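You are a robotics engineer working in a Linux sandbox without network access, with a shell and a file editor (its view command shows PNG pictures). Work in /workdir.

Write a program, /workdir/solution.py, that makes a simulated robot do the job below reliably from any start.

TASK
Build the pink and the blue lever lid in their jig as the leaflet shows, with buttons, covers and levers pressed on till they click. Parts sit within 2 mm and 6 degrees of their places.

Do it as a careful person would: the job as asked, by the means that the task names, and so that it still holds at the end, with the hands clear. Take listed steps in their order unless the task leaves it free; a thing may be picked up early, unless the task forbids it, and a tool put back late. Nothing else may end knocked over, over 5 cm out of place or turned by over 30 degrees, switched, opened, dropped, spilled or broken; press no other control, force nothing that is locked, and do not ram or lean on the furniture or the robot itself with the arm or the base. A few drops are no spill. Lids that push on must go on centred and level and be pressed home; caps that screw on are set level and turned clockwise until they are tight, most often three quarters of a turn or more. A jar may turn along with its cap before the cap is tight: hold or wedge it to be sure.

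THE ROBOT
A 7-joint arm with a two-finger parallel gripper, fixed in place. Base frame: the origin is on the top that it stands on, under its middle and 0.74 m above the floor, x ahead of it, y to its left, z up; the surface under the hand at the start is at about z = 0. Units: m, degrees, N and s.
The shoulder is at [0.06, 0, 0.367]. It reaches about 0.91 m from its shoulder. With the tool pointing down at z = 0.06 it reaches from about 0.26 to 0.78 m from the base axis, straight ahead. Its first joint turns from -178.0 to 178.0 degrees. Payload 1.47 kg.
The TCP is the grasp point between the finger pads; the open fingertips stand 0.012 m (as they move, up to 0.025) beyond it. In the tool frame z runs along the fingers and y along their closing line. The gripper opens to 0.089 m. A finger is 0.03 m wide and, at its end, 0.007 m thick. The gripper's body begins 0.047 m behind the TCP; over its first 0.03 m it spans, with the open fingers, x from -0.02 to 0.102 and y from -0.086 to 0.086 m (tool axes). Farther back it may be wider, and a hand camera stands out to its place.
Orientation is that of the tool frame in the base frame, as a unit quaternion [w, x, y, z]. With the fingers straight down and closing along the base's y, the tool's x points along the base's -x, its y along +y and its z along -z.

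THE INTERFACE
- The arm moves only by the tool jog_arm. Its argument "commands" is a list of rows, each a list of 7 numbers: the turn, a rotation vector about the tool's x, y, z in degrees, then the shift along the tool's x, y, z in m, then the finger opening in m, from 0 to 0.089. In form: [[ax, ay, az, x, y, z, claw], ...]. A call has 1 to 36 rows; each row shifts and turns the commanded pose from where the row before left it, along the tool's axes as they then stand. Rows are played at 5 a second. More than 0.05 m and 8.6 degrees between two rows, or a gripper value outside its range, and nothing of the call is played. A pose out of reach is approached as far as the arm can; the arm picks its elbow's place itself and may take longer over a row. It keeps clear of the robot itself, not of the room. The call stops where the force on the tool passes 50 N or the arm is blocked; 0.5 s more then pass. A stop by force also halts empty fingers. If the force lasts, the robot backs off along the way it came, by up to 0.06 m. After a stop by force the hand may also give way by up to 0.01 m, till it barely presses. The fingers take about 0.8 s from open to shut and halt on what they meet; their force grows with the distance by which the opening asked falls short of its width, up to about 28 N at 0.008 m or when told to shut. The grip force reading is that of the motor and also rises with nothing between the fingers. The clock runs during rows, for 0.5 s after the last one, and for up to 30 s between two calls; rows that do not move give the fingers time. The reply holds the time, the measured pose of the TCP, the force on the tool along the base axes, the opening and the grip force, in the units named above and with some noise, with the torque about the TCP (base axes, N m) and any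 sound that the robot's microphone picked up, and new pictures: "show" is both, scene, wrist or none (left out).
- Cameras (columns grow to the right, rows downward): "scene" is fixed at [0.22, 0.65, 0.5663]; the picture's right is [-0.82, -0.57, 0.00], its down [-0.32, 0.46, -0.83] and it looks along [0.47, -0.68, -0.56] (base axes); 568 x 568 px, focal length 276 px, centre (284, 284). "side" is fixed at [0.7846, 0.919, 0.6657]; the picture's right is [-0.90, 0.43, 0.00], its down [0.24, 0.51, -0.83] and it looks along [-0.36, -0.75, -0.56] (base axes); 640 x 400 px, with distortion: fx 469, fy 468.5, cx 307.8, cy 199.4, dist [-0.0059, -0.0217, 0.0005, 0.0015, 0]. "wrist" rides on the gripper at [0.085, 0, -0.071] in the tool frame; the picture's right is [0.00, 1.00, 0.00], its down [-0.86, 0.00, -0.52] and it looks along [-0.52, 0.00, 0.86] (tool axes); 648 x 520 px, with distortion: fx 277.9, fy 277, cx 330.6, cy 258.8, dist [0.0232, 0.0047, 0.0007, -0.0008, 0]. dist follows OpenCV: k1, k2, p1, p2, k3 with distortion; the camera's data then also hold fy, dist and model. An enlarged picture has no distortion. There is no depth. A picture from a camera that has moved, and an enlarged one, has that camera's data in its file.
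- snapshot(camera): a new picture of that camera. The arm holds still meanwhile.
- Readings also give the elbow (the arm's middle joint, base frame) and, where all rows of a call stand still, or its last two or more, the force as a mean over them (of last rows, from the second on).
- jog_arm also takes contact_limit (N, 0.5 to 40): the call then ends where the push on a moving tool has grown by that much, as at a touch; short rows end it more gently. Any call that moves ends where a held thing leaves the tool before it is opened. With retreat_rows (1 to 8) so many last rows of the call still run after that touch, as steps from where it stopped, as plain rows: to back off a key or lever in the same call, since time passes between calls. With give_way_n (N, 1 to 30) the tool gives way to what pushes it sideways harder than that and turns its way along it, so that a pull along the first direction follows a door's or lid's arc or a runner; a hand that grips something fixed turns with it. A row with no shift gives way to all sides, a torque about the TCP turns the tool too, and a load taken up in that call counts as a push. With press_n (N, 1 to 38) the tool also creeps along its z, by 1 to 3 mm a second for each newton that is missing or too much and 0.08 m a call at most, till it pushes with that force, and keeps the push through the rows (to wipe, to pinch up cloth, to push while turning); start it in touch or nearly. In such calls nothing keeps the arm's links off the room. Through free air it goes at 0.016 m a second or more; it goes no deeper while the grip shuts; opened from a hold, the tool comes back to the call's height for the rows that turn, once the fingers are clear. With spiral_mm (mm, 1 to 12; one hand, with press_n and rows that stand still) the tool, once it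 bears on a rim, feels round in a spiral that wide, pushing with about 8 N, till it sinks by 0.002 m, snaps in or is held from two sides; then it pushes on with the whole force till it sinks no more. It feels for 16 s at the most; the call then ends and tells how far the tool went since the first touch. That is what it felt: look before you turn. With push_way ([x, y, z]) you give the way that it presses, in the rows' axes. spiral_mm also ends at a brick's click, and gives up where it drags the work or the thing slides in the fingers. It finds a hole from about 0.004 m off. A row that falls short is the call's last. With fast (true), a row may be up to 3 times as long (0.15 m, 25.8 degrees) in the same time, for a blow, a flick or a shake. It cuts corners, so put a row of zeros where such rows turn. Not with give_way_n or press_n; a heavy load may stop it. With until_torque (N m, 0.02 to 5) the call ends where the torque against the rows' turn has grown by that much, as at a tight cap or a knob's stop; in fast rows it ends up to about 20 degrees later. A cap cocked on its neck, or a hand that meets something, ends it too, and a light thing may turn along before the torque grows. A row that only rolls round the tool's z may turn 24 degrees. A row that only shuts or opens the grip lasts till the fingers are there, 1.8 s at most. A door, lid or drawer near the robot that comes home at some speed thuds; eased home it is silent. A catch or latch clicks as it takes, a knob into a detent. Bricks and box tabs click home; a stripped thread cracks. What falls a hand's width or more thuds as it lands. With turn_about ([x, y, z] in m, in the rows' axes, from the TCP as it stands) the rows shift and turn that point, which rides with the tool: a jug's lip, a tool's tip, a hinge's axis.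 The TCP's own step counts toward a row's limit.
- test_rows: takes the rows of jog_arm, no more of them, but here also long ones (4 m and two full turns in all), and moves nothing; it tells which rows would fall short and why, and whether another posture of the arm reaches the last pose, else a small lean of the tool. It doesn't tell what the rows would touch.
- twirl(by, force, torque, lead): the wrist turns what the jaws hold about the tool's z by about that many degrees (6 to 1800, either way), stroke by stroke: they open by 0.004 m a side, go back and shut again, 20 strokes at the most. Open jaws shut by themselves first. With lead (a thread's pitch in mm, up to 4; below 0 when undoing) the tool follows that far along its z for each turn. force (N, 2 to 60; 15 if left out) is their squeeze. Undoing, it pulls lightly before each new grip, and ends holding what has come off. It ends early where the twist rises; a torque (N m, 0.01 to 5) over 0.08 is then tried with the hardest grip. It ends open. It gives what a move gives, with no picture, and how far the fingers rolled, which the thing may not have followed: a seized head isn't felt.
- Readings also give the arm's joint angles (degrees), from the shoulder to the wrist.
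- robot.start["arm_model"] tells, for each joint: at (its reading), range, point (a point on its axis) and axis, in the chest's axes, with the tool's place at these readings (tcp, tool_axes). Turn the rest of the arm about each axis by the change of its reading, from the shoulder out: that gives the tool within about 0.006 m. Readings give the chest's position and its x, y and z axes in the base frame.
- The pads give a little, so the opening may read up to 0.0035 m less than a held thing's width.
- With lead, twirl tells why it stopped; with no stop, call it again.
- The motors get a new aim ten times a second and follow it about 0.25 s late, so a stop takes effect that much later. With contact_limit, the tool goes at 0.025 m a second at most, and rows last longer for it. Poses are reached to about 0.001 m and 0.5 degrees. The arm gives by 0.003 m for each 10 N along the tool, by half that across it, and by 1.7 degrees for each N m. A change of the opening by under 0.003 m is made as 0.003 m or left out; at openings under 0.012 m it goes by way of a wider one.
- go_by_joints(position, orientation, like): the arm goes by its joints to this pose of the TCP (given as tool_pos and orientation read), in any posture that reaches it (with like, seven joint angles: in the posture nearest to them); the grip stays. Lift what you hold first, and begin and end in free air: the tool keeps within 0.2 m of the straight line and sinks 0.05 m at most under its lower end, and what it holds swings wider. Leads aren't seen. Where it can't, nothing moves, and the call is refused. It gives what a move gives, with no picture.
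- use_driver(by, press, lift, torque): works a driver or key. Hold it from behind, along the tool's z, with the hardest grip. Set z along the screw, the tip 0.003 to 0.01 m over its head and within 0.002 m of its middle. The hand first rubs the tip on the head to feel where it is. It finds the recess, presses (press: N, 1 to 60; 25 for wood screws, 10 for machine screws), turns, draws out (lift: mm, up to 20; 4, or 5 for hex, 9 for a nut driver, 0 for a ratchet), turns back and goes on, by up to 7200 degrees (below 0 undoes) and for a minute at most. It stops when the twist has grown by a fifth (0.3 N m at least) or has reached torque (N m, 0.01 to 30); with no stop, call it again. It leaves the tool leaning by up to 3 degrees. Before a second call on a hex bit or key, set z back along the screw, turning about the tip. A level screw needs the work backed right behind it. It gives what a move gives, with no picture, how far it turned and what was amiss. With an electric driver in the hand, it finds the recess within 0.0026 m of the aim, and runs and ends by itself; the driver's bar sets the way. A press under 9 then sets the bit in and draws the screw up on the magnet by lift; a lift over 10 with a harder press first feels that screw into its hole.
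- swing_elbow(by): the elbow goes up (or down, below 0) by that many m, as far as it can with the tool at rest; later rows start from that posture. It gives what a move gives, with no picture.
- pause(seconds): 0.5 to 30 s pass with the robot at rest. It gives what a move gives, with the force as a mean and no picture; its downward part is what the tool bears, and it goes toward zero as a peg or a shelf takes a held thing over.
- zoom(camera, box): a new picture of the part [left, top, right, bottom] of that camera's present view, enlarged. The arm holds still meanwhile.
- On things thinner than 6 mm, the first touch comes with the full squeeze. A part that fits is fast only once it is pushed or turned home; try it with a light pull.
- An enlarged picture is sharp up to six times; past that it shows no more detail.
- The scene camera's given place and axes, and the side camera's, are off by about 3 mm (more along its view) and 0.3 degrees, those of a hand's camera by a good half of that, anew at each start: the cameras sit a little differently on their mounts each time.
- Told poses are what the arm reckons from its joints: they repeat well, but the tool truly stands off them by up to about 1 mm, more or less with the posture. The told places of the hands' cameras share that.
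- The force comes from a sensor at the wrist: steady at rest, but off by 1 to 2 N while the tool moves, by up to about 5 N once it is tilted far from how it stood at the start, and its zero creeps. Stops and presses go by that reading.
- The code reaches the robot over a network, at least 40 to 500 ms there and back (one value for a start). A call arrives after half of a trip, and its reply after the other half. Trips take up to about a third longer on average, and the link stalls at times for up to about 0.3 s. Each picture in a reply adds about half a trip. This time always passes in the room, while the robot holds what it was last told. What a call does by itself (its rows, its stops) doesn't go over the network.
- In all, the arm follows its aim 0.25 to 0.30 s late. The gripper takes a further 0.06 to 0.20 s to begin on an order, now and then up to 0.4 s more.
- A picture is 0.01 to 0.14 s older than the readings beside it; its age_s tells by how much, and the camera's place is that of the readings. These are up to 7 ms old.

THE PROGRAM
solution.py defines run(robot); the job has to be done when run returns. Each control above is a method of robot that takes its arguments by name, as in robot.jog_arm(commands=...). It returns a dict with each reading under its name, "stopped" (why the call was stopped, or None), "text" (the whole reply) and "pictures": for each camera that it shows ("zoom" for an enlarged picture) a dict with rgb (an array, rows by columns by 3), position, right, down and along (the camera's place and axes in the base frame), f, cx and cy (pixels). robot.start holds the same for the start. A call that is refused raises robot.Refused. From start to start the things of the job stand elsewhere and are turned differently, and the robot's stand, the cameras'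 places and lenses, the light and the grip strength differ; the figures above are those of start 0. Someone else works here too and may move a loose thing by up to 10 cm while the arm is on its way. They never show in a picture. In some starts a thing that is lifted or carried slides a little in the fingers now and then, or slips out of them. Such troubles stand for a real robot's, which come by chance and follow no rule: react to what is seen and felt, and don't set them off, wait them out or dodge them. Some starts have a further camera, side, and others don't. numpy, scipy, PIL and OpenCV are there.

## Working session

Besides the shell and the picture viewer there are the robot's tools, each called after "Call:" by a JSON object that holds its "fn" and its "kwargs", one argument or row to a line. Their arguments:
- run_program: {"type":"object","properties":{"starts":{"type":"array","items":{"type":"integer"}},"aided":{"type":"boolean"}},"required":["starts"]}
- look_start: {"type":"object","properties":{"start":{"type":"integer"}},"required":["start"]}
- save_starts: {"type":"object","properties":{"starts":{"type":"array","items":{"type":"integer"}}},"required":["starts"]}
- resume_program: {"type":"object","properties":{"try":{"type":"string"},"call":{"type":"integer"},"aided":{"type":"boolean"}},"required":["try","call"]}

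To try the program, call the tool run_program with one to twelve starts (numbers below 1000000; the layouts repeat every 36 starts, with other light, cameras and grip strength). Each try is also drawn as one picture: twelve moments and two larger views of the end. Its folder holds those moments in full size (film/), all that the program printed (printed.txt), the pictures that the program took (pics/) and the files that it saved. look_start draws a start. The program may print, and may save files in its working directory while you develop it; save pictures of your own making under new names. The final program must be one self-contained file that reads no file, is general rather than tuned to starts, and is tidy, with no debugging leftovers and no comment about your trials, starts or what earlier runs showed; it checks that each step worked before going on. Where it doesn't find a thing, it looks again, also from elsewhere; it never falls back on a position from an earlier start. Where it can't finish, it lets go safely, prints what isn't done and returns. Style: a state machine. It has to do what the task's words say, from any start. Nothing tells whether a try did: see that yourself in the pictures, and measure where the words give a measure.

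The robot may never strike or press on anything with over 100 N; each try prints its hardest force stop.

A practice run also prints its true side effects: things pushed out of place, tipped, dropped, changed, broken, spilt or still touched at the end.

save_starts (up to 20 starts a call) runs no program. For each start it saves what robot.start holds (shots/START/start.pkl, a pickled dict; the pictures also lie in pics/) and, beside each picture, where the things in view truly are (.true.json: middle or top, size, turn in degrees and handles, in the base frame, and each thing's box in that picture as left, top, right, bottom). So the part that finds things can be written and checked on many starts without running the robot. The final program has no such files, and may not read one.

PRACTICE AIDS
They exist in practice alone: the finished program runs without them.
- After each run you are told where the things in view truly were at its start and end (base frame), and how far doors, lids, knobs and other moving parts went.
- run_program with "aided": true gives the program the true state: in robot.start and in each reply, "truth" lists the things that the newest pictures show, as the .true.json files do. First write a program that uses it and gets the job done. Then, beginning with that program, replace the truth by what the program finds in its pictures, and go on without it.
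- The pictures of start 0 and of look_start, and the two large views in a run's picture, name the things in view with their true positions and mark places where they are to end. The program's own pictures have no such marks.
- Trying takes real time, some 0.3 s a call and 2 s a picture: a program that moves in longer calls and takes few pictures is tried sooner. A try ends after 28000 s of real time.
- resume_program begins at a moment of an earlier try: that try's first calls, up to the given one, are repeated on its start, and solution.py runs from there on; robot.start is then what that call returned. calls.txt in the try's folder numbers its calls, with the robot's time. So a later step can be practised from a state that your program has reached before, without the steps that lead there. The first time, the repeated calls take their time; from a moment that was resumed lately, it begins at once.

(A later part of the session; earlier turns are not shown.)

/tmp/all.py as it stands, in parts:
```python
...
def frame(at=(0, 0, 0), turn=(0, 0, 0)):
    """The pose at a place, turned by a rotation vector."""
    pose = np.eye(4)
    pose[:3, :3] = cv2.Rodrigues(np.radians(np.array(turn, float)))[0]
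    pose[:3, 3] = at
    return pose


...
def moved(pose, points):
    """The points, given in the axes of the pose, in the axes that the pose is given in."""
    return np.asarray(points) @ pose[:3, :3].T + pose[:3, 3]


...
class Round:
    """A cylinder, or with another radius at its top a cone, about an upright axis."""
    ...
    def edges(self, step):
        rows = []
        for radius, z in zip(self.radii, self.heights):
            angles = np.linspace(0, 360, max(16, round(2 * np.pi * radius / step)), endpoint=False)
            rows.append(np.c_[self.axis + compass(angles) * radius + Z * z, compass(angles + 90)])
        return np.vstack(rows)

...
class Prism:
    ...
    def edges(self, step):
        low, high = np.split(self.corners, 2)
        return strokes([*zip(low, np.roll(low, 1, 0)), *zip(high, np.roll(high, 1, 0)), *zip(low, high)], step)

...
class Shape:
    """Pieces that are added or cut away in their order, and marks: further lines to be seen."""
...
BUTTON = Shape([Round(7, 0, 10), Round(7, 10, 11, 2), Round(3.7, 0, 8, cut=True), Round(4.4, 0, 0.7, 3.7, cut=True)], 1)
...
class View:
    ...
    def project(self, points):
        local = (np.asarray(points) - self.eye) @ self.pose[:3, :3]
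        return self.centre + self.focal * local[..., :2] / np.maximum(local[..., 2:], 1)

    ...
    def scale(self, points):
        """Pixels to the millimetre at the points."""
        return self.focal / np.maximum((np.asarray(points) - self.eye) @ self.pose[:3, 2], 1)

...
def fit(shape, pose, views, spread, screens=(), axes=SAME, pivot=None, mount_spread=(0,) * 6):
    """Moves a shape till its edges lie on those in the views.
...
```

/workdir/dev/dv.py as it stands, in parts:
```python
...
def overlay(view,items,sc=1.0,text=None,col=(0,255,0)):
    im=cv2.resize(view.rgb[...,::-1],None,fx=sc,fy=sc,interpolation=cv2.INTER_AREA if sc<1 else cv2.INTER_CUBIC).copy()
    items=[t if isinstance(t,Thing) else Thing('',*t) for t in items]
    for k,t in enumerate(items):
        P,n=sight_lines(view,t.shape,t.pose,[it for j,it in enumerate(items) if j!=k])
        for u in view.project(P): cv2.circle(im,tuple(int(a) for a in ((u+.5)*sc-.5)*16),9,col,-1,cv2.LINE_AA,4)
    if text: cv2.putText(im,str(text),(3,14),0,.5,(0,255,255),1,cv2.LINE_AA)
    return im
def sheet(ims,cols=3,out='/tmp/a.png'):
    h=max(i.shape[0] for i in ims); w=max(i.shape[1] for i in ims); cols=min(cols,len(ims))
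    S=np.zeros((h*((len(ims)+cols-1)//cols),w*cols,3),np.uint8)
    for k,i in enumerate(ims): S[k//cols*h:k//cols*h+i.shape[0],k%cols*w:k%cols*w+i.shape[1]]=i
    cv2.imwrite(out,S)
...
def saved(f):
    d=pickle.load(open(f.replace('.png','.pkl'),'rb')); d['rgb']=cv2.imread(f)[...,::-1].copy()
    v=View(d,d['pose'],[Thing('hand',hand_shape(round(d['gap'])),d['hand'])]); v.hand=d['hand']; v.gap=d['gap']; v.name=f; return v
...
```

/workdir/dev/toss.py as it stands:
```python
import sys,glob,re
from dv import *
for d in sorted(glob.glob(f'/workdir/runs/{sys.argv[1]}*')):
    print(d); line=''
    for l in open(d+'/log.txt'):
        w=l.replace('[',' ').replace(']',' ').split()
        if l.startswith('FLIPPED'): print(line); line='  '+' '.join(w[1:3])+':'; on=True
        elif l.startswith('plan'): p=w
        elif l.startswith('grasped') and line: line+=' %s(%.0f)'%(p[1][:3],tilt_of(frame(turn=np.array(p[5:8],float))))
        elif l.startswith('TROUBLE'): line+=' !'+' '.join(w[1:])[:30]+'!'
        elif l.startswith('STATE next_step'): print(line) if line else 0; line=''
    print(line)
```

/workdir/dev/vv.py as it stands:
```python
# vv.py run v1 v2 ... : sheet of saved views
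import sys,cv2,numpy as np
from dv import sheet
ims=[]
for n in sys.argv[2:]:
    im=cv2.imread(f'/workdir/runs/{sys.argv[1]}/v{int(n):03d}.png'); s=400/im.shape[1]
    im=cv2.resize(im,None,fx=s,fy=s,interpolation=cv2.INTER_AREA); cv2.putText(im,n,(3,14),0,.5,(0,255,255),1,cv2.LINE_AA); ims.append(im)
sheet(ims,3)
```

Call:
{"fn": "run_program", "kwargs": {
  "starts": [62,63,65,69]
}}

```text
start 62: the program ran to its end; ended at 2071 s after 1466 calls; force stops 0; side effects: none; picture: runs/056_start62/film.png
truly, at the start (base frame, m): lid valve middle [0.554, 0.076, 0.023], turned -26.0 degrees; valve seal middle [0.469, 0.263, 0.006], turned -107.0 degrees; lid stopper middle [0.637, 0.38, 0.012], turned 57.0 degrees; valve spring middle [0.526, 0.209, 0.008], turned -62.0 degrees; lid valve middle [0.486, -0.052, 0.023], turned 104.0 degrees; valve seal middle [0.217, -0.107, 0.006], turned -104.0 degrees; lid stopper middle [0.637, 0.124, 0.012], turned 17.0 degrees; valve spring middle [0.462, 0.001, 0.008], turned -100.0 degrees; valve button middle [0.634, 0.261, 0.006], turned 144.0 degrees; lid cover middle [0.754, 0.284, 0.014], turned -13.0 degrees; lid lever middle [0.543, 0.005, 0.005], turned -59.0 degrees; valve button middle [0.256, -0.164, 0.006], turned 76.0 degrees; lid cover middle [0.368, -0.112, 0.014], turned -44.0 degrees; lid lever middle [0.376, -0.235, 0.005], turned 73.0 degrees
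truly, at the end (base frame, m): lid valve middle [0.445, 0.142, 0.035], turned -18.0 degrees; valve seal middle [0.445, 0.142, 0.022], turned -127.0 degrees; lid stopper middle [0.445, 0.142, 0.032], turned -63.0 degrees; valve spring middle [0.368, 0.064, 0.041], turned -161.0 degrees; lid valve middle [0.368, 0.064, 0.035], turned 111.0 degrees; valve seal middle [0.368, 0.064, 0.022], turned -59.0 degrees; lid stopper middle [0.367, 0.064, 0.032], turned 141.0 degrees; valve spring middle [0.445, 0.141, 0.041], turned 136.0 degrees; valve button middle [0.445, 0.142, 0.056], turned 46.0 degrees; lid cover middle [0.446, 0.141, 0.052], turned -45.0 degrees; lid lever middle [0.431, 0.156, 0.063], turned -45.0 degrees; valve button middle [0.368, 0.064, 0.056], turned 64.0 degrees; lid cover middle [0.369, 0.063, 0.052], turned -45.0 degrees; lid lever middle [0.353, 0.078, 0.063], turned -45.0 degrees; leaflet middle [0.628, -0.119, 0.133], turned -135.0 degrees
stopper of the blue lid: a move ended early (the held thing left the tool; the commanded pose is now the measured one)
button of the blue lid: it looks different from each side
button of the blue lid: it looks different from each side
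button of the blue lid: a move ended early (the held thing left the tool; the commanded pose is now the measured one)
Both lids are built.

start 63: the program ran to its end; ended at 2104 s after 1422 calls; force stops 0; side effects: none; picture: runs/056_start63/film.png
truly, at the start (base frame, m): lid valve middle [0.432, -0.284, 0.023], turned 20.0 degrees; valve seal middle [0.328, 0.094, 0.006], turned 121.0 degrees; lid stopper middle [0.231, -0.05, 0.012], turned -4.0 degrees; valve spring middle [0.368, 0.163, 0.008], turned 0.0 degrees; lid valve middle [0.378, -0.222, 0.023], turned 21.0 degrees; valve seal middle [0.305, -0.392, 0.006], turned 107.0 degrees; lid stopper middle [0.222, -0.398, 0.012], turned -169.0 degrees; valve spring middle [0.431, -0.18, 0.008], turned 172.0 degrees; valve button middle [0.397, -0.046, 0.006], turned 18.0 degrees; lid cover middle [0.17, 0.13, 0.014], turned 40.0 degrees; lid lever middle [0.336, -0.057, 0.005], turned 24.0 degrees; valve button middle [0.379, -0.392, 0.006], turned -52.0 degrees; lid cover middle [0.311, -0.47, 0.014], turned -86.0 degrees; lid lever middle [0.445, -0.597, 0.005], turned 124.0 degrees; leaflet middle [0.579, -0.24, 0.133], turned -90.0 degrees
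truly, at the end (base frame, m): lid valve middle [0.264, -0.295, 0.035], turned 6.0 degrees; valve seal middle [0.264, -0.295, 0.022], turned 48.0 degrees; lid stopper middle [0.264, -0.185, 0.032], turned 34.0 degrees; valve spring middle [0.264, -0.295, 0.041], turned 148.0 degrees; lid valve middle [0.265, -0.185, 0.035], turned 3.0 degrees; valve seal middle [0.264, -0.185, 0.022], turned 124.0 degrees; lid stopper middle [0.264, -0.295, 0.032], turned 114.0 degrees; valve spring middle [0.265, -0.185, 0.041], turned 95.0 degrees; valve button middle [0.264, -0.295, 0.056], turned 28.0 degrees; lid cover middle [0.266, -0.185, 0.052], turned 0.0 degrees; lid lever middle [0.245, -0.185, 0.063], turned 0.0 degrees; valve button middle [0.265, -0.185, 0.056], turned 144.0 degrees; lid cover middle [0.266, -0.295, 0.052], turned 0.0 degrees; lid lever middle [0.245, -0.295, 0.063], turned 0.0 degrees; leaflet middle [0.579, -0.24, 0.133], turned -90.0 degrees
valve of the blue lid: the fingers did not close on it
valve of the blue lid: it is no longer where it was
cover of the pink lid: a move ended early (the held thing left the tool; the commanded pose is now the measured one)
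cover of the blue lid: it is no longer where it was
cover of the blue lid: it has shifted in the fingers
cover of the blue lid: it is held back to front
lever of the blue lid: a move ended early (stopped in row 1: the held thing left the tool; the commanded pose is now the measured one)
lever of the blue lid: a move ended early (the held thing left the tool; the commanded pose is now the measured one)
Both lids are built.

start 65: the program ran to its end; ended at 1830 s after 1215 calls; force stops 0; side effects: none; picture: runs/056_start65/film.png
truly, at the start (base frame, m): lid valve middle [0.464, 0.048, 0.023], turned 133.0 degrees; valve seal middle [0.43, 0.3, 0.006], turned -173.0 degrees; lid stopper middle [0.545, 0.146, 0.012], turned 167.0 degrees; valve spring middle [0.612, 0.204, 0.008], turned -169.0 degrees; lid valve middle [0.343, -0.099, 0.023], turned -164.0 degrees; valve seal middle [0.327, -0.25, 0.006], turned -69.0 degrees; lid stopper middle [0.409, -0.013, 0.012], turned 93.0 degrees; valve spring middle [0.2, -0.227, 0.008], turned -90.0 degrees; valve button middle [0.608, 0.054, 0.006], turned -137.0 degrees; lid cover middle [0.569, 0.341, 0.014], turned -77.0 degrees; lid lever middle [0.657, 0.276, 0.005], turned 134.0 degrees; valve button middle [0.242, -0.023, 0.006], turned -117.0 degrees; lid cover middle [0.364, -0.354, 0.014], turned -151.0 degrees; lid lever middle [0.209, -0.006, 0.005], turned -6.0 degrees; leaflet middle [0.593, -0.155, 0.133], turned -135.0 degrees
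truly, at the end (base frame, m): lid valve middle [0.41, 0.106, 0.035], turned 134.0 degrees; valve seal middle [0.41, 0.107, 0.022], turned -112.0 degrees; lid stopper middle [0.409, 0.106, 0.032], turned 145.0 degrees; valve spring middle [0.332, 0.029, 0.041], turned 34.0 degrees; lid valve middle [0.332, 0.029, 0.035], turned -141.0 degrees; valve seal middle [0.332, 0.029, 0.022], turned -29.0 degrees; lid stopper middle [0.332, 0.029, 0.032], turned 104.0 degrees; valve spring middle [0.41, 0.107, 0.041], turned 24.0 degrees; valve button middle [0.332, 0.029, 0.056], turned 72.0 degrees; lid cover middle [0.411, 0.105, 0.052], turned -44.0 degrees; lid lever middle [0.395, 0.12, 0.063], turned -44.0 degrees; valve button middle [0.41, 0.106, 0.056], turned 103.0 degrees; lid cover middle [0.333, 0.027, 0.052], turned -45.0 degrees; lid lever middle [0.318, 0.042, 0.063], turned -45.0 degrees; leaflet middle [0.593, -0.155, 0.133], turned -135.0 degrees
Both lids are built.

start 69: the program ran to its end; ended at 646 s after 354 calls; force stops 0; side effects: none; picture: runs/056_start69/film.png
truly, at the start (base frame, m): lid valve middle [0.567, -0.32, 0.023], turned -162.0 degrees; valve seal middle [0.422, -0.364, 0.006], turned -100.0 degrees; lid stopper middle [0.493, -0.367, 0.012], turned 148.0 degrees; valve spring middle [0.552, -0.383, 0.008], turned 70.0 degrees; lid valve middle [0.339, -0.363, 0.023], turned -157.0 degrees; valve seal middle [0.095, -0.244, 0.006], turned -34.0 degrees; lid stopper middle [0.189, -0.242, 0.012], turned 118.0 degrees; valve spring middle [0.265, -0.362, 0.008], turned 81.0 degrees; valve button middle [0.611, -0.401, 0.006], turned 165.0 degrees; lid cover middle [0.651, -0.172, 0.014], turned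 115.0 degrees; lid lever middle [0.427, -0.45, 0.005], turned 168.0 degrees; valve button middle [0.042, -0.31, 0.006], turned -142.0 degrees; lid cover middle [0.15, -0.413, 0.014], turned -165.0 degrees; lid lever middle [0.059, -0.513, 0.005], turned -135.0 degrees; leaflet middle [0.36, -0.579, 0.133], turned 180.0 degrees
truly, at the end (base frame, m): lid valve middle [0.305, -0.266, 0.035], turned -176.0 degrees; valve seal middle [0.415, -0.266, 0.022], turned -91.0 degrees; lid stopper middle [0.616, -0.172, 0.026], turned 46.0 degrees; valve spring middle [0.552, -0.383, 0.008], turned 70.0 degrees; lid valve middle [0.415, -0.266, 0.035], turned -137.0 degrees; valve seal middle [0.305, -0.266, 0.022], turned -7.0 degrees; lid stopper middle [0.189, -0.242, 0.012], turned 118.0 degrees; valve spring middle [0.265, -0.362, 0.008], turned 81.0 degrees; valve button middle [0.611, -0.401, 0.006], turned 165.0 degrees; lid cover middle [0.654, -0.17, 0.014], turned 115.0 degrees; lid lever middle [0.427, -0.45, 0.005], turned 168.0 degrees; valve button middle [0.042, -0.31, 0.006], turned -142.0 degrees; lid cover middle [0.15, -0.413, 0.014], turned -165.0 degrees; lid lever middle [0.059, -0.513, 0.005], turned -135.0 degrees
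stopper of the pink lid: it is no longer where it was
stopper of the pink lid: it is no longer where it was
stopper of the pink lid: it is no longer where it was
stopper of the pink lid: it is no longer where it was
stopper of the pink lid: it is no longer where it was
stopper of the pink lid: it is no longer where it was
stopper of the pink lid: it is no longer where it was
Not done: stopper of the pink lid, stopper of the blue lid, spring of the pink lid, spring of the blue lid, button of the pink lid, button of the blue lid, cover of the pink lid, cover of the blue lid, lever of the pink lid, lever of the blue lid
```

```bash
cd /workdir/dev; python3 toss.py 056 | grep -v '^$' | cut -c1-200 | awk 'length>45 || /runs/'; cd ../runs/056_start69;  grep -v '^   t' log.txt | awk '/FLIPPED stopper pink/{n++} n>=1' | sed -e 's/  */ /g' | awk '/^ view/{v=$2;next} {if(v){printf "v%s ",v;v=""} print}' | cut -c1-260 | head -42
```

```text
/workdir/runs/056_start62
  stopper blue: sto(180) sto(90) sto(0) !a move ended early (the held t! sto(0)
  button blue: but(90) !it looks different from each s! !it looks different from each s! but(90) but(90) but(0)
  button blue: but(180) but(90) but(0) !a move ended early (the held t! but(90) but(90) but(0)
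  lever blue: lev(174) lev(173) lev(173) lev(5)
/workdir/runs/056_start63
 !the fingers did not close on i! !it is no longer where it was! val(0)
  button pink: but(90) but(90) but(90) but(90) but(0)
 !a move ended early (the held t! cov(90) cov(0)
  cover blue: !it is no longer where it was! cov(0) !it has shifted in the fingers! cov(180) cov(90) !it is held back to front! cov(0)
  lever blue: lev(173) !a move ended early (stopped in! lev(174) lev(5)
  lever blue: lev(174) lev(90) lev(5) !a move ended early (the held t! lev(5)
/workdir/runs/056_start65
  button pink: but(90) but(180) but(90) but(90) but(0)
/workdir/runs/056_start69
  stopper pink: !it is no longer where it was! !it is no longer where it was! !it is no longer where it was! !it is no longer where it was! !it is no longer where it was! !it is no longer where it was
FLIPPED stopper pink [ 511.3 -139.4 73.8]
STATE choose stopper pink 235 s call 162
v32  seen cover pink [ 653.5 -173.1 -0. 0. 0. 115.1] (3508, 0.91, 1.0, 0.65) w1.6; stopper pink [ 499.1 -144.6 0. 0. 0. 0. ] (2406, 0.99, 1.0, 0.59) w1.5; doubts
plan stopper [ 499.1 -144.6 0. 0. 0. 0. ] [-18.2 462.3 34.4 -0. -0. 78.2] open 65 cost 0.0 True
STATE approach stopper pink 241 s call 166
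v33  seen stopper pink [ 497.7 -145.4 0. 0. 0. 0. ] (2438, 0.98, 1.0, 0.63) w4.0; doubts
plan stopper [ 497.7 -145.4 0. 0. 0. 0. ] [-18.4 461.3 34.4 -0. -0. 78.4] open 65 cost 0.0 True
STATE grasp stopper pink 247 s call 171
grasped 50.2 [-0.1 -0.1 -0.3 0.1 -0.1 -0. ]
STATE carry stopper pink 252 s call 175
FLIPPED stopper pink [ 571. -259.5 102.5]
STATE choose stopper pink 257 s call 178
v34  seen rest black [ 660.9 -406.6 0. 0. 0. 89.5] (1465, 0.87, 1.0, 0.44) w1.5; button red [ 611.9 -401.6 0. 0. 0. 0. ] (216, 0.93, 1.0, 0.74) w1.4; spring wire [ 553.5 -382.8 0. 0. 0. 0. ] (146, 0.73, 1.0, 0.48) w1.4; doubts [ 623. -174.] [ 662. -184.]
v35  seen cover pink [ 655.8 -171.9 -0. 0. 0. 115.1] (3371, 0.91, 1.0, 0.59) w1.5; stopper pink [ 619.1 -176.2 0. 0. 0. 0. ] (1575, 0.98, 0.64, 0.2) w0.4; doubts
v36  seen stopper blue [ 191. -241.8 0. 0. 0. 0. ] (2412, 0.98, 1.0, 0.69) w1.4; spring wire [ 266.9 -362.2 -0. 0. 0. -60. ] (188, 0.95, 1.0, 0.48) w1.4; doubts [ 429. -452.]
v37  seen cover blue [ 153.1 -413. -0. -0. -0. -165.2] (2300, 0.6, 1.0, 0.6) w1.8; rest black [ 61.6 -408.6 0. -0. -0. -90. ] (1455, 0.87, 1.0, 0.56) w1.5; lever pale [ 59.1 -514.3 0.1 -9.4 -1. -134.7] (1087, 0.99, 1.0, 0.86) w1.6; button red [ 42.8 -311.8 0. 
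v38  seen rest black [ 61.3 -408.4 0. 0. 0. 90. ] (1832, 0.92, 1.0, 0.43) w1.9; button red [ 42.3 -311.9 0. 0. 0. 0. ] (194, 0.99, 1.0, 0.82) w1.7; doubts [ 167. -236.]
v39  seen doubts [ 655. -170.] [ 619. -152.]
v40  seen cover pink [ 656.5 -170. -0. 0. 0. 115.4] (3163, 0.92, 1.0, 0.48) w3.6; stopper pink [ 632.5 -163.4 25.5 112.9 26. -112.9] (1405, 0.91, 0.68, 0.18) w1.1; doubts
plan stopper [ 632.5 -163.4 25.5 112.9 26. -112.9] [-17.6 576.5 46.5 38.6 -40.6 43.6] open 58 cost 22.9 False
STATE approach stopper pink 302 s call 202
v41  seen cover pink [ 625.9 -168. 0. 0. 0. -18. ] (3165, 0.85, 1.0, 0.2) w3.8; cover pink [ 656.1 -172.9 0. 0. 0. 115.5] (1272, 0.66, 0.44, 0.51) w0.3; doubts
 follow [ 631.6 -163.6 25.5 112.4 26.7 -112.4] 0.12
TROUBLE it is no longer where it was 
STATE recover stopper pink 314 s call 207
STATE choose stopper pink 316 s call 208
v42  seen cover pink [ 656.4 -170.7 -0. 0. 0. 115.2] (3283, 0.92, 1.0, 0.6) w1.5; stopper pink [ 618.6 -173.8 0. 0. 0. 0. ] (1631, 0.97, 0.68, 0.19) w0.5; doubts
v43  seen stopper pink [ 619.4 -168.9 0. 0. 0. 0. ] (2818, 0.98, 1.0, 0.27) w1.9; rest black [ 661.7 -406. 0. 0. 0. -89.7] (1430, 0.89, 1.0, 0.42) w1.5; button red [ 611.9 -400.9 0. 0. 0. 0. ] (206, 0.95, 1.0, 0.75) w1.4; spring wire [ 553.3 -382.2 0. 0. 0. 0.
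plan stopper [ 619.4 -168.9 0. 0. 0. 0. ] [-16.8 584.3 34.4 -0. -0. 16.8] open 65 cost 5.8 True
STATE approach stopper pink 335 s call 215
v44  seen cover pink [ 655.5 -171.8 0. 0. 0. 115.2] (3560, 0.9, 0.99, 0.59) w3.9; stopper pink [ 640.8 -171.8 25.5 126.6 1.4 -126.6] (1217, 0.86, 0.48, 0.23) w0.4; doubts
v45  lies [ 640.8 -171.8 25.5 126.6 1.4 -126.6] 0.14 -134; [ 627.2 -171.9 0. 0. 0. -0. ] 0.07 -223; [ 615.7 -172.5 25.5 0.4 90. -0.4] 0.12 -159;
plan stopper [ 640.8 -171.8 25.5 126.6 1.4 -126.6] [-17.2 582.4 45.4 15.9 -47.4 18.5] open 65 cost 17.5 False
v46  seen cover pink [ 615.4 -190.1 30. -83.9 -58.5 -83.9] (2396, 0.91, 1.0, 0.15) w3.7; cover pink [ 654.5 -172.8 0. 0. 0. 115.7] (1374, 0.7, 0.53, 0.41) w0.5 (old); button red [ 621.2 -144.6 7. 74.4 65.8 -74.4] (42, 0.36, 0.64, 0.29) w1.0; doubts [ 611. -195
 follow [ 641.6 -173.3 25.5 126.9 0.9 -126.9] 0.07
TROUBLE it is no longer where it was 
STATE recover stopper pink 362 s call 231
STATE choose stopper pink 366 s call 232
v47  seen cover pink [ 655.7 -171.8 -0. 0. 0. 115.7] (3457, 0.92, 1.0, 0.66) w1.7; stopper pink [ 618.4 -172.8 0. 0. 0. 0. ] (1598, 0.99, 0.63, 0.25) w0.4 (old); doubts
v48  seen cover pink [ 655.4 -171.8 -0. 0. 0. 115.9] (3499, 0.96, 1.0, 0.66) w1.4; stopper pink [ 619.2 -171.7 0. 0. 0. 0. ] (1136, 0.9, 0.48, 0.23) w0.1 (old); doubts
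v49  seen stopper blue [ 188.8 -241.9 0. 0. 0. 0. ] (2550, 0.98, 1.0, 0.69) w1.3; doubts
v50  seen stopper pink [ 619.7 -169. 0. 0. 0. 0. ] (2824, 0.98, 1.0, 0.27) w1.9; rest black [ 662. -406.3 0. 0. 0. -89.8] (1441, 0.91, 1.0, 0.41) w1.5; button red [ 612.2 -401.2 0. 0. 0. 0. ] (202, 0.95, 1.0, 0.73) w1.4; spring wire [ 553.6 -382.3 0. 0. 0. 0. 
```

```bash
cd /workdir/dev; python3 vv.py 056_start69 35 40 41 43 44 46
```

```text
(no output)
```

View /tmp/a.png

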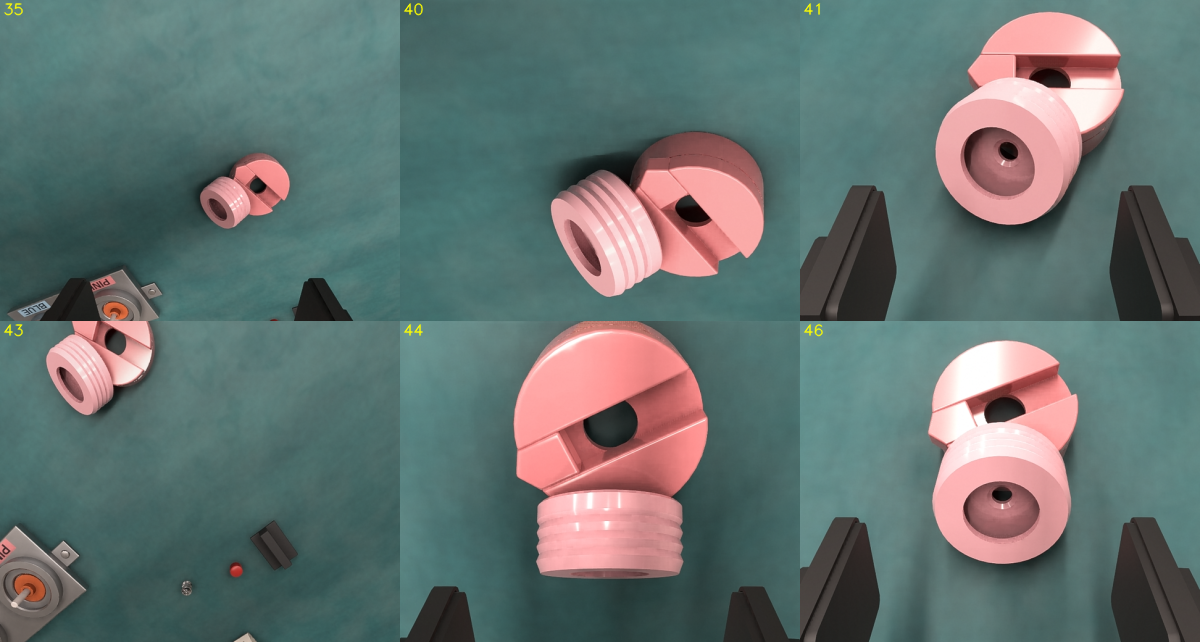

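```bash
cd /workdir/runs/056_start62;  grep -v '^   t' log.txt | awk '/FLIPPED button blue/{n++} n==1' | sed -e 's/  */ /g' | awk '/^ view/{v=$2;next} {if(v){printf "v%s ",v;v=""} print}' | cut -c1-230 | head -48; echo; cd ../056_start63;  grep -v '^   t' log.txt | awk '/FLIPPED cover blue/{n++} n==2' | sed -e 's/  */ /g' | awk '/^ view/{v=$2;next} {if(v){printf "v%s ",v;v=""} print}' | cut -c1-230 | head -62
```

```text
FLIPPED button blue [611.7 144.4 91.7]
STATE choose button blue 894 s call 715
v109  seen lever pale [541.5 5. -0.3 -3. -4.7 -58.3] (1242, 0.94, 1.0, 0.6) w1.8; rest black [718.9 213.8 0. 0. 0. 134.9] (1315, 0.79, 1.0, 0.56) w1.5; doubts [754. 285.] [511. 276.]
v110  seen button red [505.7 276. 7. 1.3 90. -1.3] (171, 0.87, 1.0, 0.59) w3.8; doubts
plan button [505.7 276. 7. 1.3 90. -1.3] [ 31.4 529.2 33. 15.3 23.5 -33. ] open 28 cost 34.3 False
STATE approach button blue 903 s call 721
v111  seen button red [506.5 275.2 7. 0.7 90. -0.7] (191, 0.87, 1.0, 0.75) w4.0; doubts
v112  lies [506.7 275.1 7. 0.6 90. -0.6] 0.65 61; [509.3 275.2 0. 0. 0. -0. ] 0.26 -7; [ 516.7 274.9 7. -126.9 0.9 126.9] 0.41 32;
plan button [506.7 275.1 7. 0.6 90. -0.6] [ 31.3 529.6 33. 14.9 23.7 -32.1] open 28 cost 33.3 False
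STATE grasp button blue 910 s call 730
grasped 13.899999999999999 [ 0.1 -0. 0.6 0. 0.1 -0.1]
STATE set_down button blue 914 s call 733
 way Turnover(lean=np.int64(50), roll=0, tilt=np.int64(0), cost=np.float64(18.340796333375685))
v113  seen button red [493.8 298.8 7. 6.4 89.8 -6.4] (97, 0.91, 0.61, 0.57) w0.9; doubts
v114  lies [493.7 299.2 7. 6.6 89.8 -6.6] 0.52 41; [498. 298.6 0. 0. 0. -0. ] 0.32 2; [ 503.7 297.7 7. -123. 8.9 123. ] 0.57 34;
STATE choose button blue 928 s call 744
plan button [493.7 299.2 7. 6.6 89.8 -6.6] [ 33.8 534.7 32.7 26.9 29.6 137.7] open 28 cost 32.1 False
STATE approach button blue 929 s call 744
v115  seen button red [ 503.5 297.3 7. -123.1 8.6 123.1] (155, 0.86, 1.0, 0.55) w4.0; doubts
v116  lies [ 503.6 297.2 7. -123. 8.8 123. ] 0.50 42; [493.7 298.6 7. 6.4 89.8 -6.4] 0.61 39;
plan button [ 503.6 297.2 7. -123. 8.8 123. ] [ 34.6 526.1 32.7 -27.2 -29.4 -42.8] open 28 cost 30.9 False
v117  seen button red [493.6 299.2 7. 5.7 89.9 -5.7] (160, 0.9, 1.0, 0.52) w4.0; doubts
v118  lies [493.5 299.2 7. 6.3 89.8 -6.3] 0.52 45; [499.4 298.5 0. 0. 0. 0. ] 0.24 -10; [ 503.4 297.7 7. -122.8 9.2 122.8] 0.58 35;
plan button [493.5 299.2 7. 6.3 89.8 -6.3] [ 33.8 534.5 32.7 26.7 29.8 138.1] open 28 cost 31.4 False
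v119  seen button red [ 503.4 297.2 7. -123.2 8.5 123.2] (156, 0.89, 1.0, 0.56) w4.0; doubts
v120  lies [ 503.4 297.2 7. -123. 8.9 123. ] 0.53 47; [493.6 298.6 7. 6.4 89.8 -6.4] 0.65 44;
plan button [ 503.4 297.2 7. -123. 8.9 123. ] [ 34.6 526. 32.7 -27.2 -29.3 -42.9] open 28 cost 30.9 False
v121  seen button red [493.3 298.8 7. 5.9 89.9 -5.9] (159, 0.9, 1.0, 0.5) w4.0; doubts
v122  lies [493.3 298.8 7. 6.1 89.9 -6.1] 0.55 51; [499. 298. 0. 0. 0. -0.] 0.23 -11; [ 503.2 297.4 7. -123.1 8.7 123.1] 0.64 42;
plan button [493.3 298.8 7. 6.1 89.9 -6.1] [ 33.8 534.2 32.7 26.5 29.9 138.4] open 28 cost 31.4 False
v123  seen button red [ 503.3 297.2 7. -123.1 8.6 123.1] (158, 0.89, 1.0, 0.57) w4.0; doubts
v124  lies [ 503.5 297.1 7. -123.3 8.3 123.3] 0.45 32; [498.5 297.9 0. 0. 0. -0. ] 0.23 -10; [493.6 298.5 7. 5.8 89.9 -5.8] 0.53 29;
plan button [ 503.5 297.1 7. -123.3 8.3 123.3] [ 34.6 526. 32.7 -26.9 -29.6 -42.3] open 28 cost 30.9 False
TROUBLE it looks different from each side 
STATE recover button blue 968 s call 783
STATE choose button blue 969 s call 784
plan button [ 503.5 297.1 7. -123.3 8.3 123.3] [ 34.3 529.4 33. -18.7 -20.8 138. ] open 28 cost 34.9 False
STATE approach button blue 969 s call 784
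v125  seen button red [ 502.2 297.6 7. -123.4 8. 123.4] (188, 0.85, 1.0, 0.69) w4.0; doubts
v126  lies [ 502.6 297.5 7. -123. 8.9 123. ] 0.62 56; [499.6 297.9 0. 0. 0. -0. ] 0.31 2; [492.5 299. 7. 6.3 89.8 -6.3] 0.53 66;
plan button [492.5 299. 7. 6.3 89.8 -6.3] [ 33.9 533.6 32.7 26.7 29.7 138. ] open 28 cost 30.5 False
v127  seen button red [ 503.3 297.4 7. -123.1 8.6 123.1] (154, 0.86, 1.0, 0.55) w4.0; doubts
v128  lies [ 503.4 297.3 7. -123. 8.8 123. ] 0.48 37; [498.2 298.2 0. 0. 0. 0. ] 0.23 -11; [493.5 298.7 7. 6.3 89.8 -6.3] 0.57 34;
plan button [ 503.4 297.3 7. -123. 8.8 123. ] [ 34.3 529.4 33. -18.9 -20.6 137.5] open 28 cost 34.9 False
v129  seen button red [ 502.7 297.4 7. -123.4 8. 123.4] (189, 0.85, 1.0, 0.71) w4.0; doubts
v130  lies [ 502.7 297.4 7. -123.1 8.7 123.1] 0.68 66; [499.7 297.7 0. 0. 0. -0. ] 0.32 3; [492.6 298.8 7. 6. 89.9 -6. ] 0.58 79;
plan button [492.6 298.8 7. 6. 89.9 -6. ] [ 33.9 533.6 32.7 26.5 29.9 138.5] open 28 cost 30.5 False
v131  seen button red [ 503.4 297.1 7. -123.1 8.6 123.1] (157, 0.89, 1.0, 0.57) w4.0; doubts

FLIPPED cover blue [ 168.7 -417.5 97.1]
STATE choose cover blue 1201 s call 924
v136  seen cover blue [ 204.6 -355.5 -0. -0. -0. -136. ] (2876, 0.87, 0.89, 0.26) w1.3; doubts
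plan cover [ 204.6 -355.5 -0. -0. -0. -136. ] [-67.9 383.8 30.8 0. -0. 101.9] open 74 cost 0.2 True
STATE approach cover blue 1205 s call 928
v137  seen cover blue [ 203.9 -354.3 0. 0. 0. -80.4] (3187, 0.97, 0.88, 0.18) w2.5; doubts
v138  lies [ 203.9 -354.5 0. 0. 0. -83. ] 0.14 -174; [ 222.8 -336.7 30. 35.6 -84.8 35.6] 0.11 -248; [ 204.1 -354.4 26.8 -157.1 87.9 0. ] 0.15 -251; [ 204.1 -354.3 26.8 -128. 126.6 0. ] 0.14 -253; [ 204.1 -354.4 26.8 -157.1 87.9 0.
plan cover [ 203.9 -354.5 0. 0. 0. -83. ] [-67.9 382.6 30.8 0. -0. 134.9] open 74 cost 0.7 True
v139  seen stopper blue [ 208.6 -341.5 25.5 94.6 48.5 -94.6] (2593, 0.98, 0.99, 0.25) w3.6; doubts [ 228. -369.]
 follow [ 204.3 -352.8 0. 0. 0. -81.3] 0.16
TROUBLE it is no longer where it was 
STATE recover cover blue 1220 s call 940
STATE choose cover blue 1222 s call 941
v140  seen cover blue [ 203.3 -355.1 -0. 0. 0. -89.4] (2768, 0.88, 0.9, 0.21) w1.1; doubts [ 406. -542.]
plan cover [ 203.3 -355.1 -0. 0. 0. -89.4] [-68. 383. 30.8 -0. 0. -41.4] open 74 cost 2.1 True
STATE approach cover blue 1227 s call 945
v141  seen cover blue [ 208.7 -348.6 0. -0. -0. -159.7] (1901, 0.82, 0.67, 0.18) w1.2; doubts
v142  lies [ 208.5 -348.8 0. -0. -0. -160.5] 0.16 -152; [ 207. -345.3 26.8 -131.8 122.6 0. ] 0.15 -251; [ 208. -344.1 26.8 -107. 144.8 0. ] 0.14 -274; [ 207. -345.4 26.8 -151.8 96.7 0. ] 0.15 -248;
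plan cover [ 208.5 -348.8 0. -0. -0. -160.5] [-66.9 379.1 30.8 -0. 0. -63.6] open 74 cost 0.2 True
v143  seen cover blue [ 207.5 -348.7 0. -0. -0. -169.3] (1892, 0.81, 0.69, 0.22) w1.3; doubts [ 228. -376.]
v144  lies [ 207.4 -348.7 0. -0. -0. -164.9] 0.17 -161; [ 210.8 -347.1 26.8 -136.9 116.9 0. ] 0.16 -236; [ 210.8 -347. 26.8 110. 142.5 -0. ] 0.16 -238; [ 210.7 -347.4 26.8 -128.3 126.2 0. ] 0.16 -241;
plan cover [ 207.4 -348.7 0. -0. -0. -164.9] [-67.1 378.5 30.8 -0. 0. -67.8] open 74 cost 0.0 True
STATE grasp cover blue 1249 s call 961
grasped 60.400000000000006 [ 0.2 0.3 0. 0.3 -0. 0.1]
STATE carry cover blue 1254 s call 965
STATE line_up cover blue 1263 s call 968
v145 held [-0.2 0.4 -0.7] [-0.1 -3.1 -0.1] 0.15
TROUBLE it has shifted in the fingers 
STATE recover cover blue 1266 s call 970
STATE set_down cover blue 1267 s call 971
 way Turnover(lean=np.float64(-0.018097141039114716), roll=0, tilt=0, cost=0)
v146  seen cover blue [ 257.3 -445. 26.8 142.4 110.1 -0. ] (3065, 0.84, 1.0, 0.57) w3.8; doubts
v147  lies [ 257.4 -444.9 26.8 142.6 109.9 -0. ] 0.43 219; [ 257.5 -444.9 0. 0. 0. 145.8] 0.26 -43; [ 257.4 -444.9 0. -0. -0. -100.5] 0.28 -18; [ 257.4 -444.9 0. 0. 0. 50.8] 0.29 -7; [ 257.7 -444.8 0.3 -0.4 -0.2 -1.8] 0.29 -11;
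STATE choose cover blue 1287 s call 983
plan cover [ 257.4 -444.9 26.8 142.6 109.9 -0. ] [-66.9 488.1 30.9 54.8 11.7 102.1] open 74 cost 31.4 False
STATE approach cover blue 1313 s call 983
v148  seen cover blue [ 257.3 -444.6 26.8 153.8 93.5 -0. ] (2796, 0.77, 1.0, 0.6) w3.7; doubts
v149  lies [ 257.4 -444.4 26.8 153.1 94.7 -0. ] 0.53 374; [ 257.4 -444.4 0. 0. 0. -6.2] 0.33 37; [ 257.4 -444.4 0. 0. 0. -14.8] 0.34 41; [ 257.4 -444.4 0. 0. 0. 79. ] 0.35 62;
plan cover [ 257.4 -444.4 26.8 153.1 94.7 -0. ] [-66.8 488.6 30.9 52.5 19.4 110.3] open 74 cost 30.4 False
STATE grasp cover blue 1357 s call 995
grasped 60.0 [ 0.1 0.4 0.6 0.1 0. -0.2]
STATE set_down cover blue 1376 s call 999
 way Turnover(lean=np.float64(-50.0), roll=0, tilt=None, cost=0)
v150  seen cover blue [ 235.1 -476.9 30. 13. -89.3 13. ] (2219, 0.87, 1.0, 0.66) w2.5; doubts
v151  lies [ 235. -476.8 30. 12.9 -89.3 12.9] 0.64 264; [ 209.3 -484.3 30. -118.5 -17.1 -118.5] 0.59 183;
STATE choose cover blue 1397 s call 1015
plan cover [ 235. -476.8 30. 12.9 -89.3 12.9] [-72.3 506.9 49.1 56. -1.2 88.8] open 74 cost 13.3 True
STATE approach cover blue 1397 s call 1015
v152  seen cover blue [ 234.8 -476.6 30. 13.1 -89.3 13.1] (2873, 0.81, 1.0, 0.41) w3.4; doubts
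v153  lies [ 234.9 -476.6 30. 13. -89.3 13. ] 0.39 90; [ 209.2 -484.3 30. -118.3 -17.4 -118.3] 0.30 2;
plan cover [ 234.9 -476.6 30. 13. -89.3 13. ] [-72.3 506.8 49.1 56. -1. 88.9] open 74 cost 12.5 True
STATE grasp cover blue 1407 s call 1024
grasped 60.0 [ 0.6 0.1 0.1 -0.2 -0.1 -0. ]
STATE carry cover blue 1412 s call 1027
STATE line_up cover blue 1425 s call 1030
v154 held [ 0.2 0.1 -0.3] [ 0.1 -0.5 -0. ] 0.59
TROUBLE it is held back to front 
STATE recover cover blue 1427 s call 1032
STATE set_down cover blue 1428 s call 1033
 way Turnover(lean=np.float64(-33.0), roll=0, tilt=0, cost=0)
v155  seen cover blue [ 289.7 -445.1 -0. 0. 0. 178.2] (3042, 0.83, 1.0, 0.67) w3.1; doubts [ 390. -527.]
STATE choose cover blue 1446 s call 1043
```

```bash
cd /workdir/dev; cat > t53.py <<'EOF'
from dv import *
ims=[]
A=frame((493.6,298.7,7),(6.3,89.8,-6.3)); B=frame((503.5,297.2,7),(-123,8.8,123))
for n in (115,116,117,118,125,126):
    v=saved(f'/workdir/runs/056_start62/v{n:03d}.png')
    for P in (A,B):
        f=fit(BUTTON,P,[v],(1.5,1.5,0,0,0,8)); mid=moved(P,BUTTON.middle); h=int(13*v.scale(mid)); sc=130/h
        im=overlay(v,[(BUTTON,f.pose)],sc); c=(v.project(mid)+.5)*sc
        im=cv2.getRectSubPix(im,(260,260),tuple(map(float,c))); cv2.putText(im,'%d %.2f %d %.0f'%(n,f.support,f.seen,(f.support-.3)*f.seen),(3,14),0,.5,(0,255,255),1); ims.append(im)
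sheet(ims,4)
EOF
python3 t53.py
```

```text
(no output)
```

View /tmp/a.png

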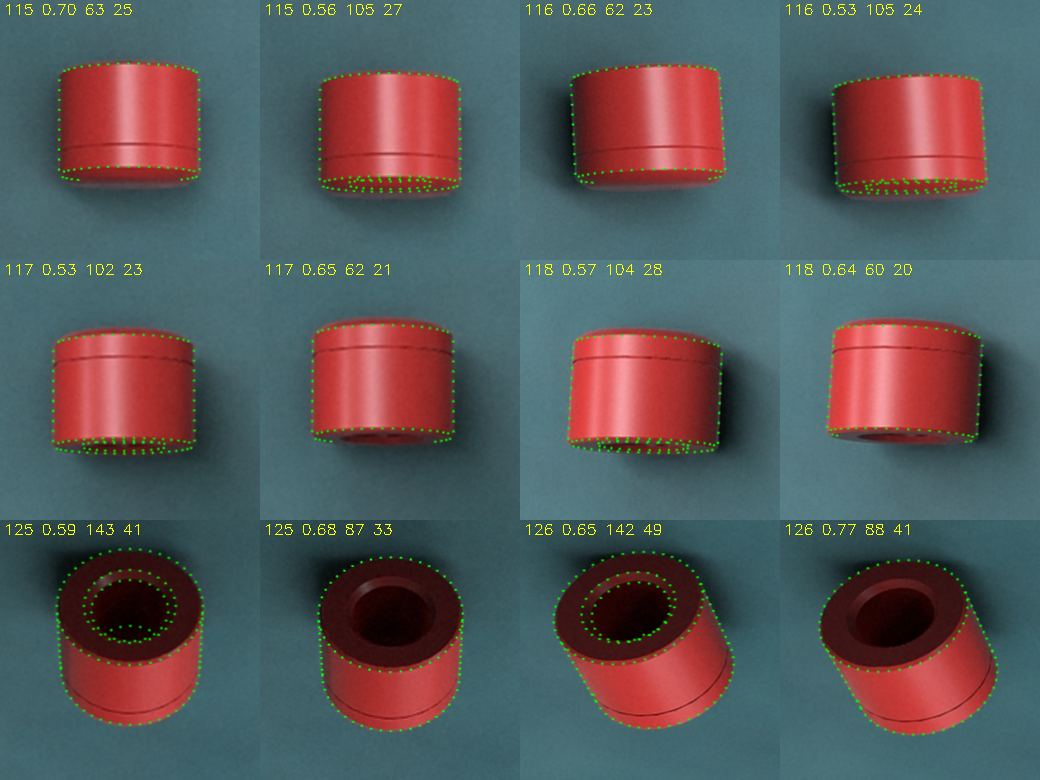

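```bash
cd /workdir/dev; cat > t54.py <<'EOF'
from dv import *
A=frame((493.6,298.7,7),(6.3,89.8,-6.3)); B=frame((503.5,297.2,7),(-123,8.8,123))
for z in (None,7.5,7.6,7.8,8.0):
    S=Shape(BUTTON.pieces,1,None if z is None else Round(7,z,z).edges(2))
    out=[]
    for ns in ((115,116),(117,118),(119,120),(121,122),(125,126)):
        V=[saved(f'/workdir/runs/056_start62/v{n:03d}.png') for n in ns]
        out.append([round((f.support-.3)*f.seen) for f in (fit(S,P,V,(1.5,1.5,0,0,0,8)) for P in (A,B))])
    print(z,out)
    if z:
      S=Shape(BUTTON.pieces,1,Round(7,z-.15,z+.15).edges(1)); out=[]
      for ns in ((115,116),(117,118),(119,120),(121,122),(125,126)):
        V=[saved(f'/workdir/runs/056_start62/v{n:03d}.png') for n in ns]
        out.append([round((f.support-.3)*f.seen) for f in (fit(S,P,V,(1.5,1.5,0,0,0,8)) for P in (A,B))])
      print(z,'two',out)
EOF
python3 t54.py
```

```text
None [[39, 42], [44, 35], [44, 47], [52, 42], [67, 56]]
7.5 [[38, 31], [46, 24], [43, 36], [51, 32], [73, 51]]
7.5 two [[33, 21], [45, 16], [39, 26], [48, 19], [86, 47]]
7.6 [[39, 31], [48, 24], [45, 36], [53, 32], [75, 51]]
7.6 two [[36, 21], [45, 18], [42, 26], [49, 24], [90, 47]]
7.8 [[40, 31], [45, 24], [45, 36], [54, 32], [79, 51]]
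7.8 two [[40, 21], [48, 21], [47, 26], [55, 27], [93, 47]]
8.0 [[41, 31], [46, 24], [46, 36], [52, 32], [81, 51]]
8.0 two [[40, 21], [48, 18], [48, 26], [54, 21], [94, 47]]
```

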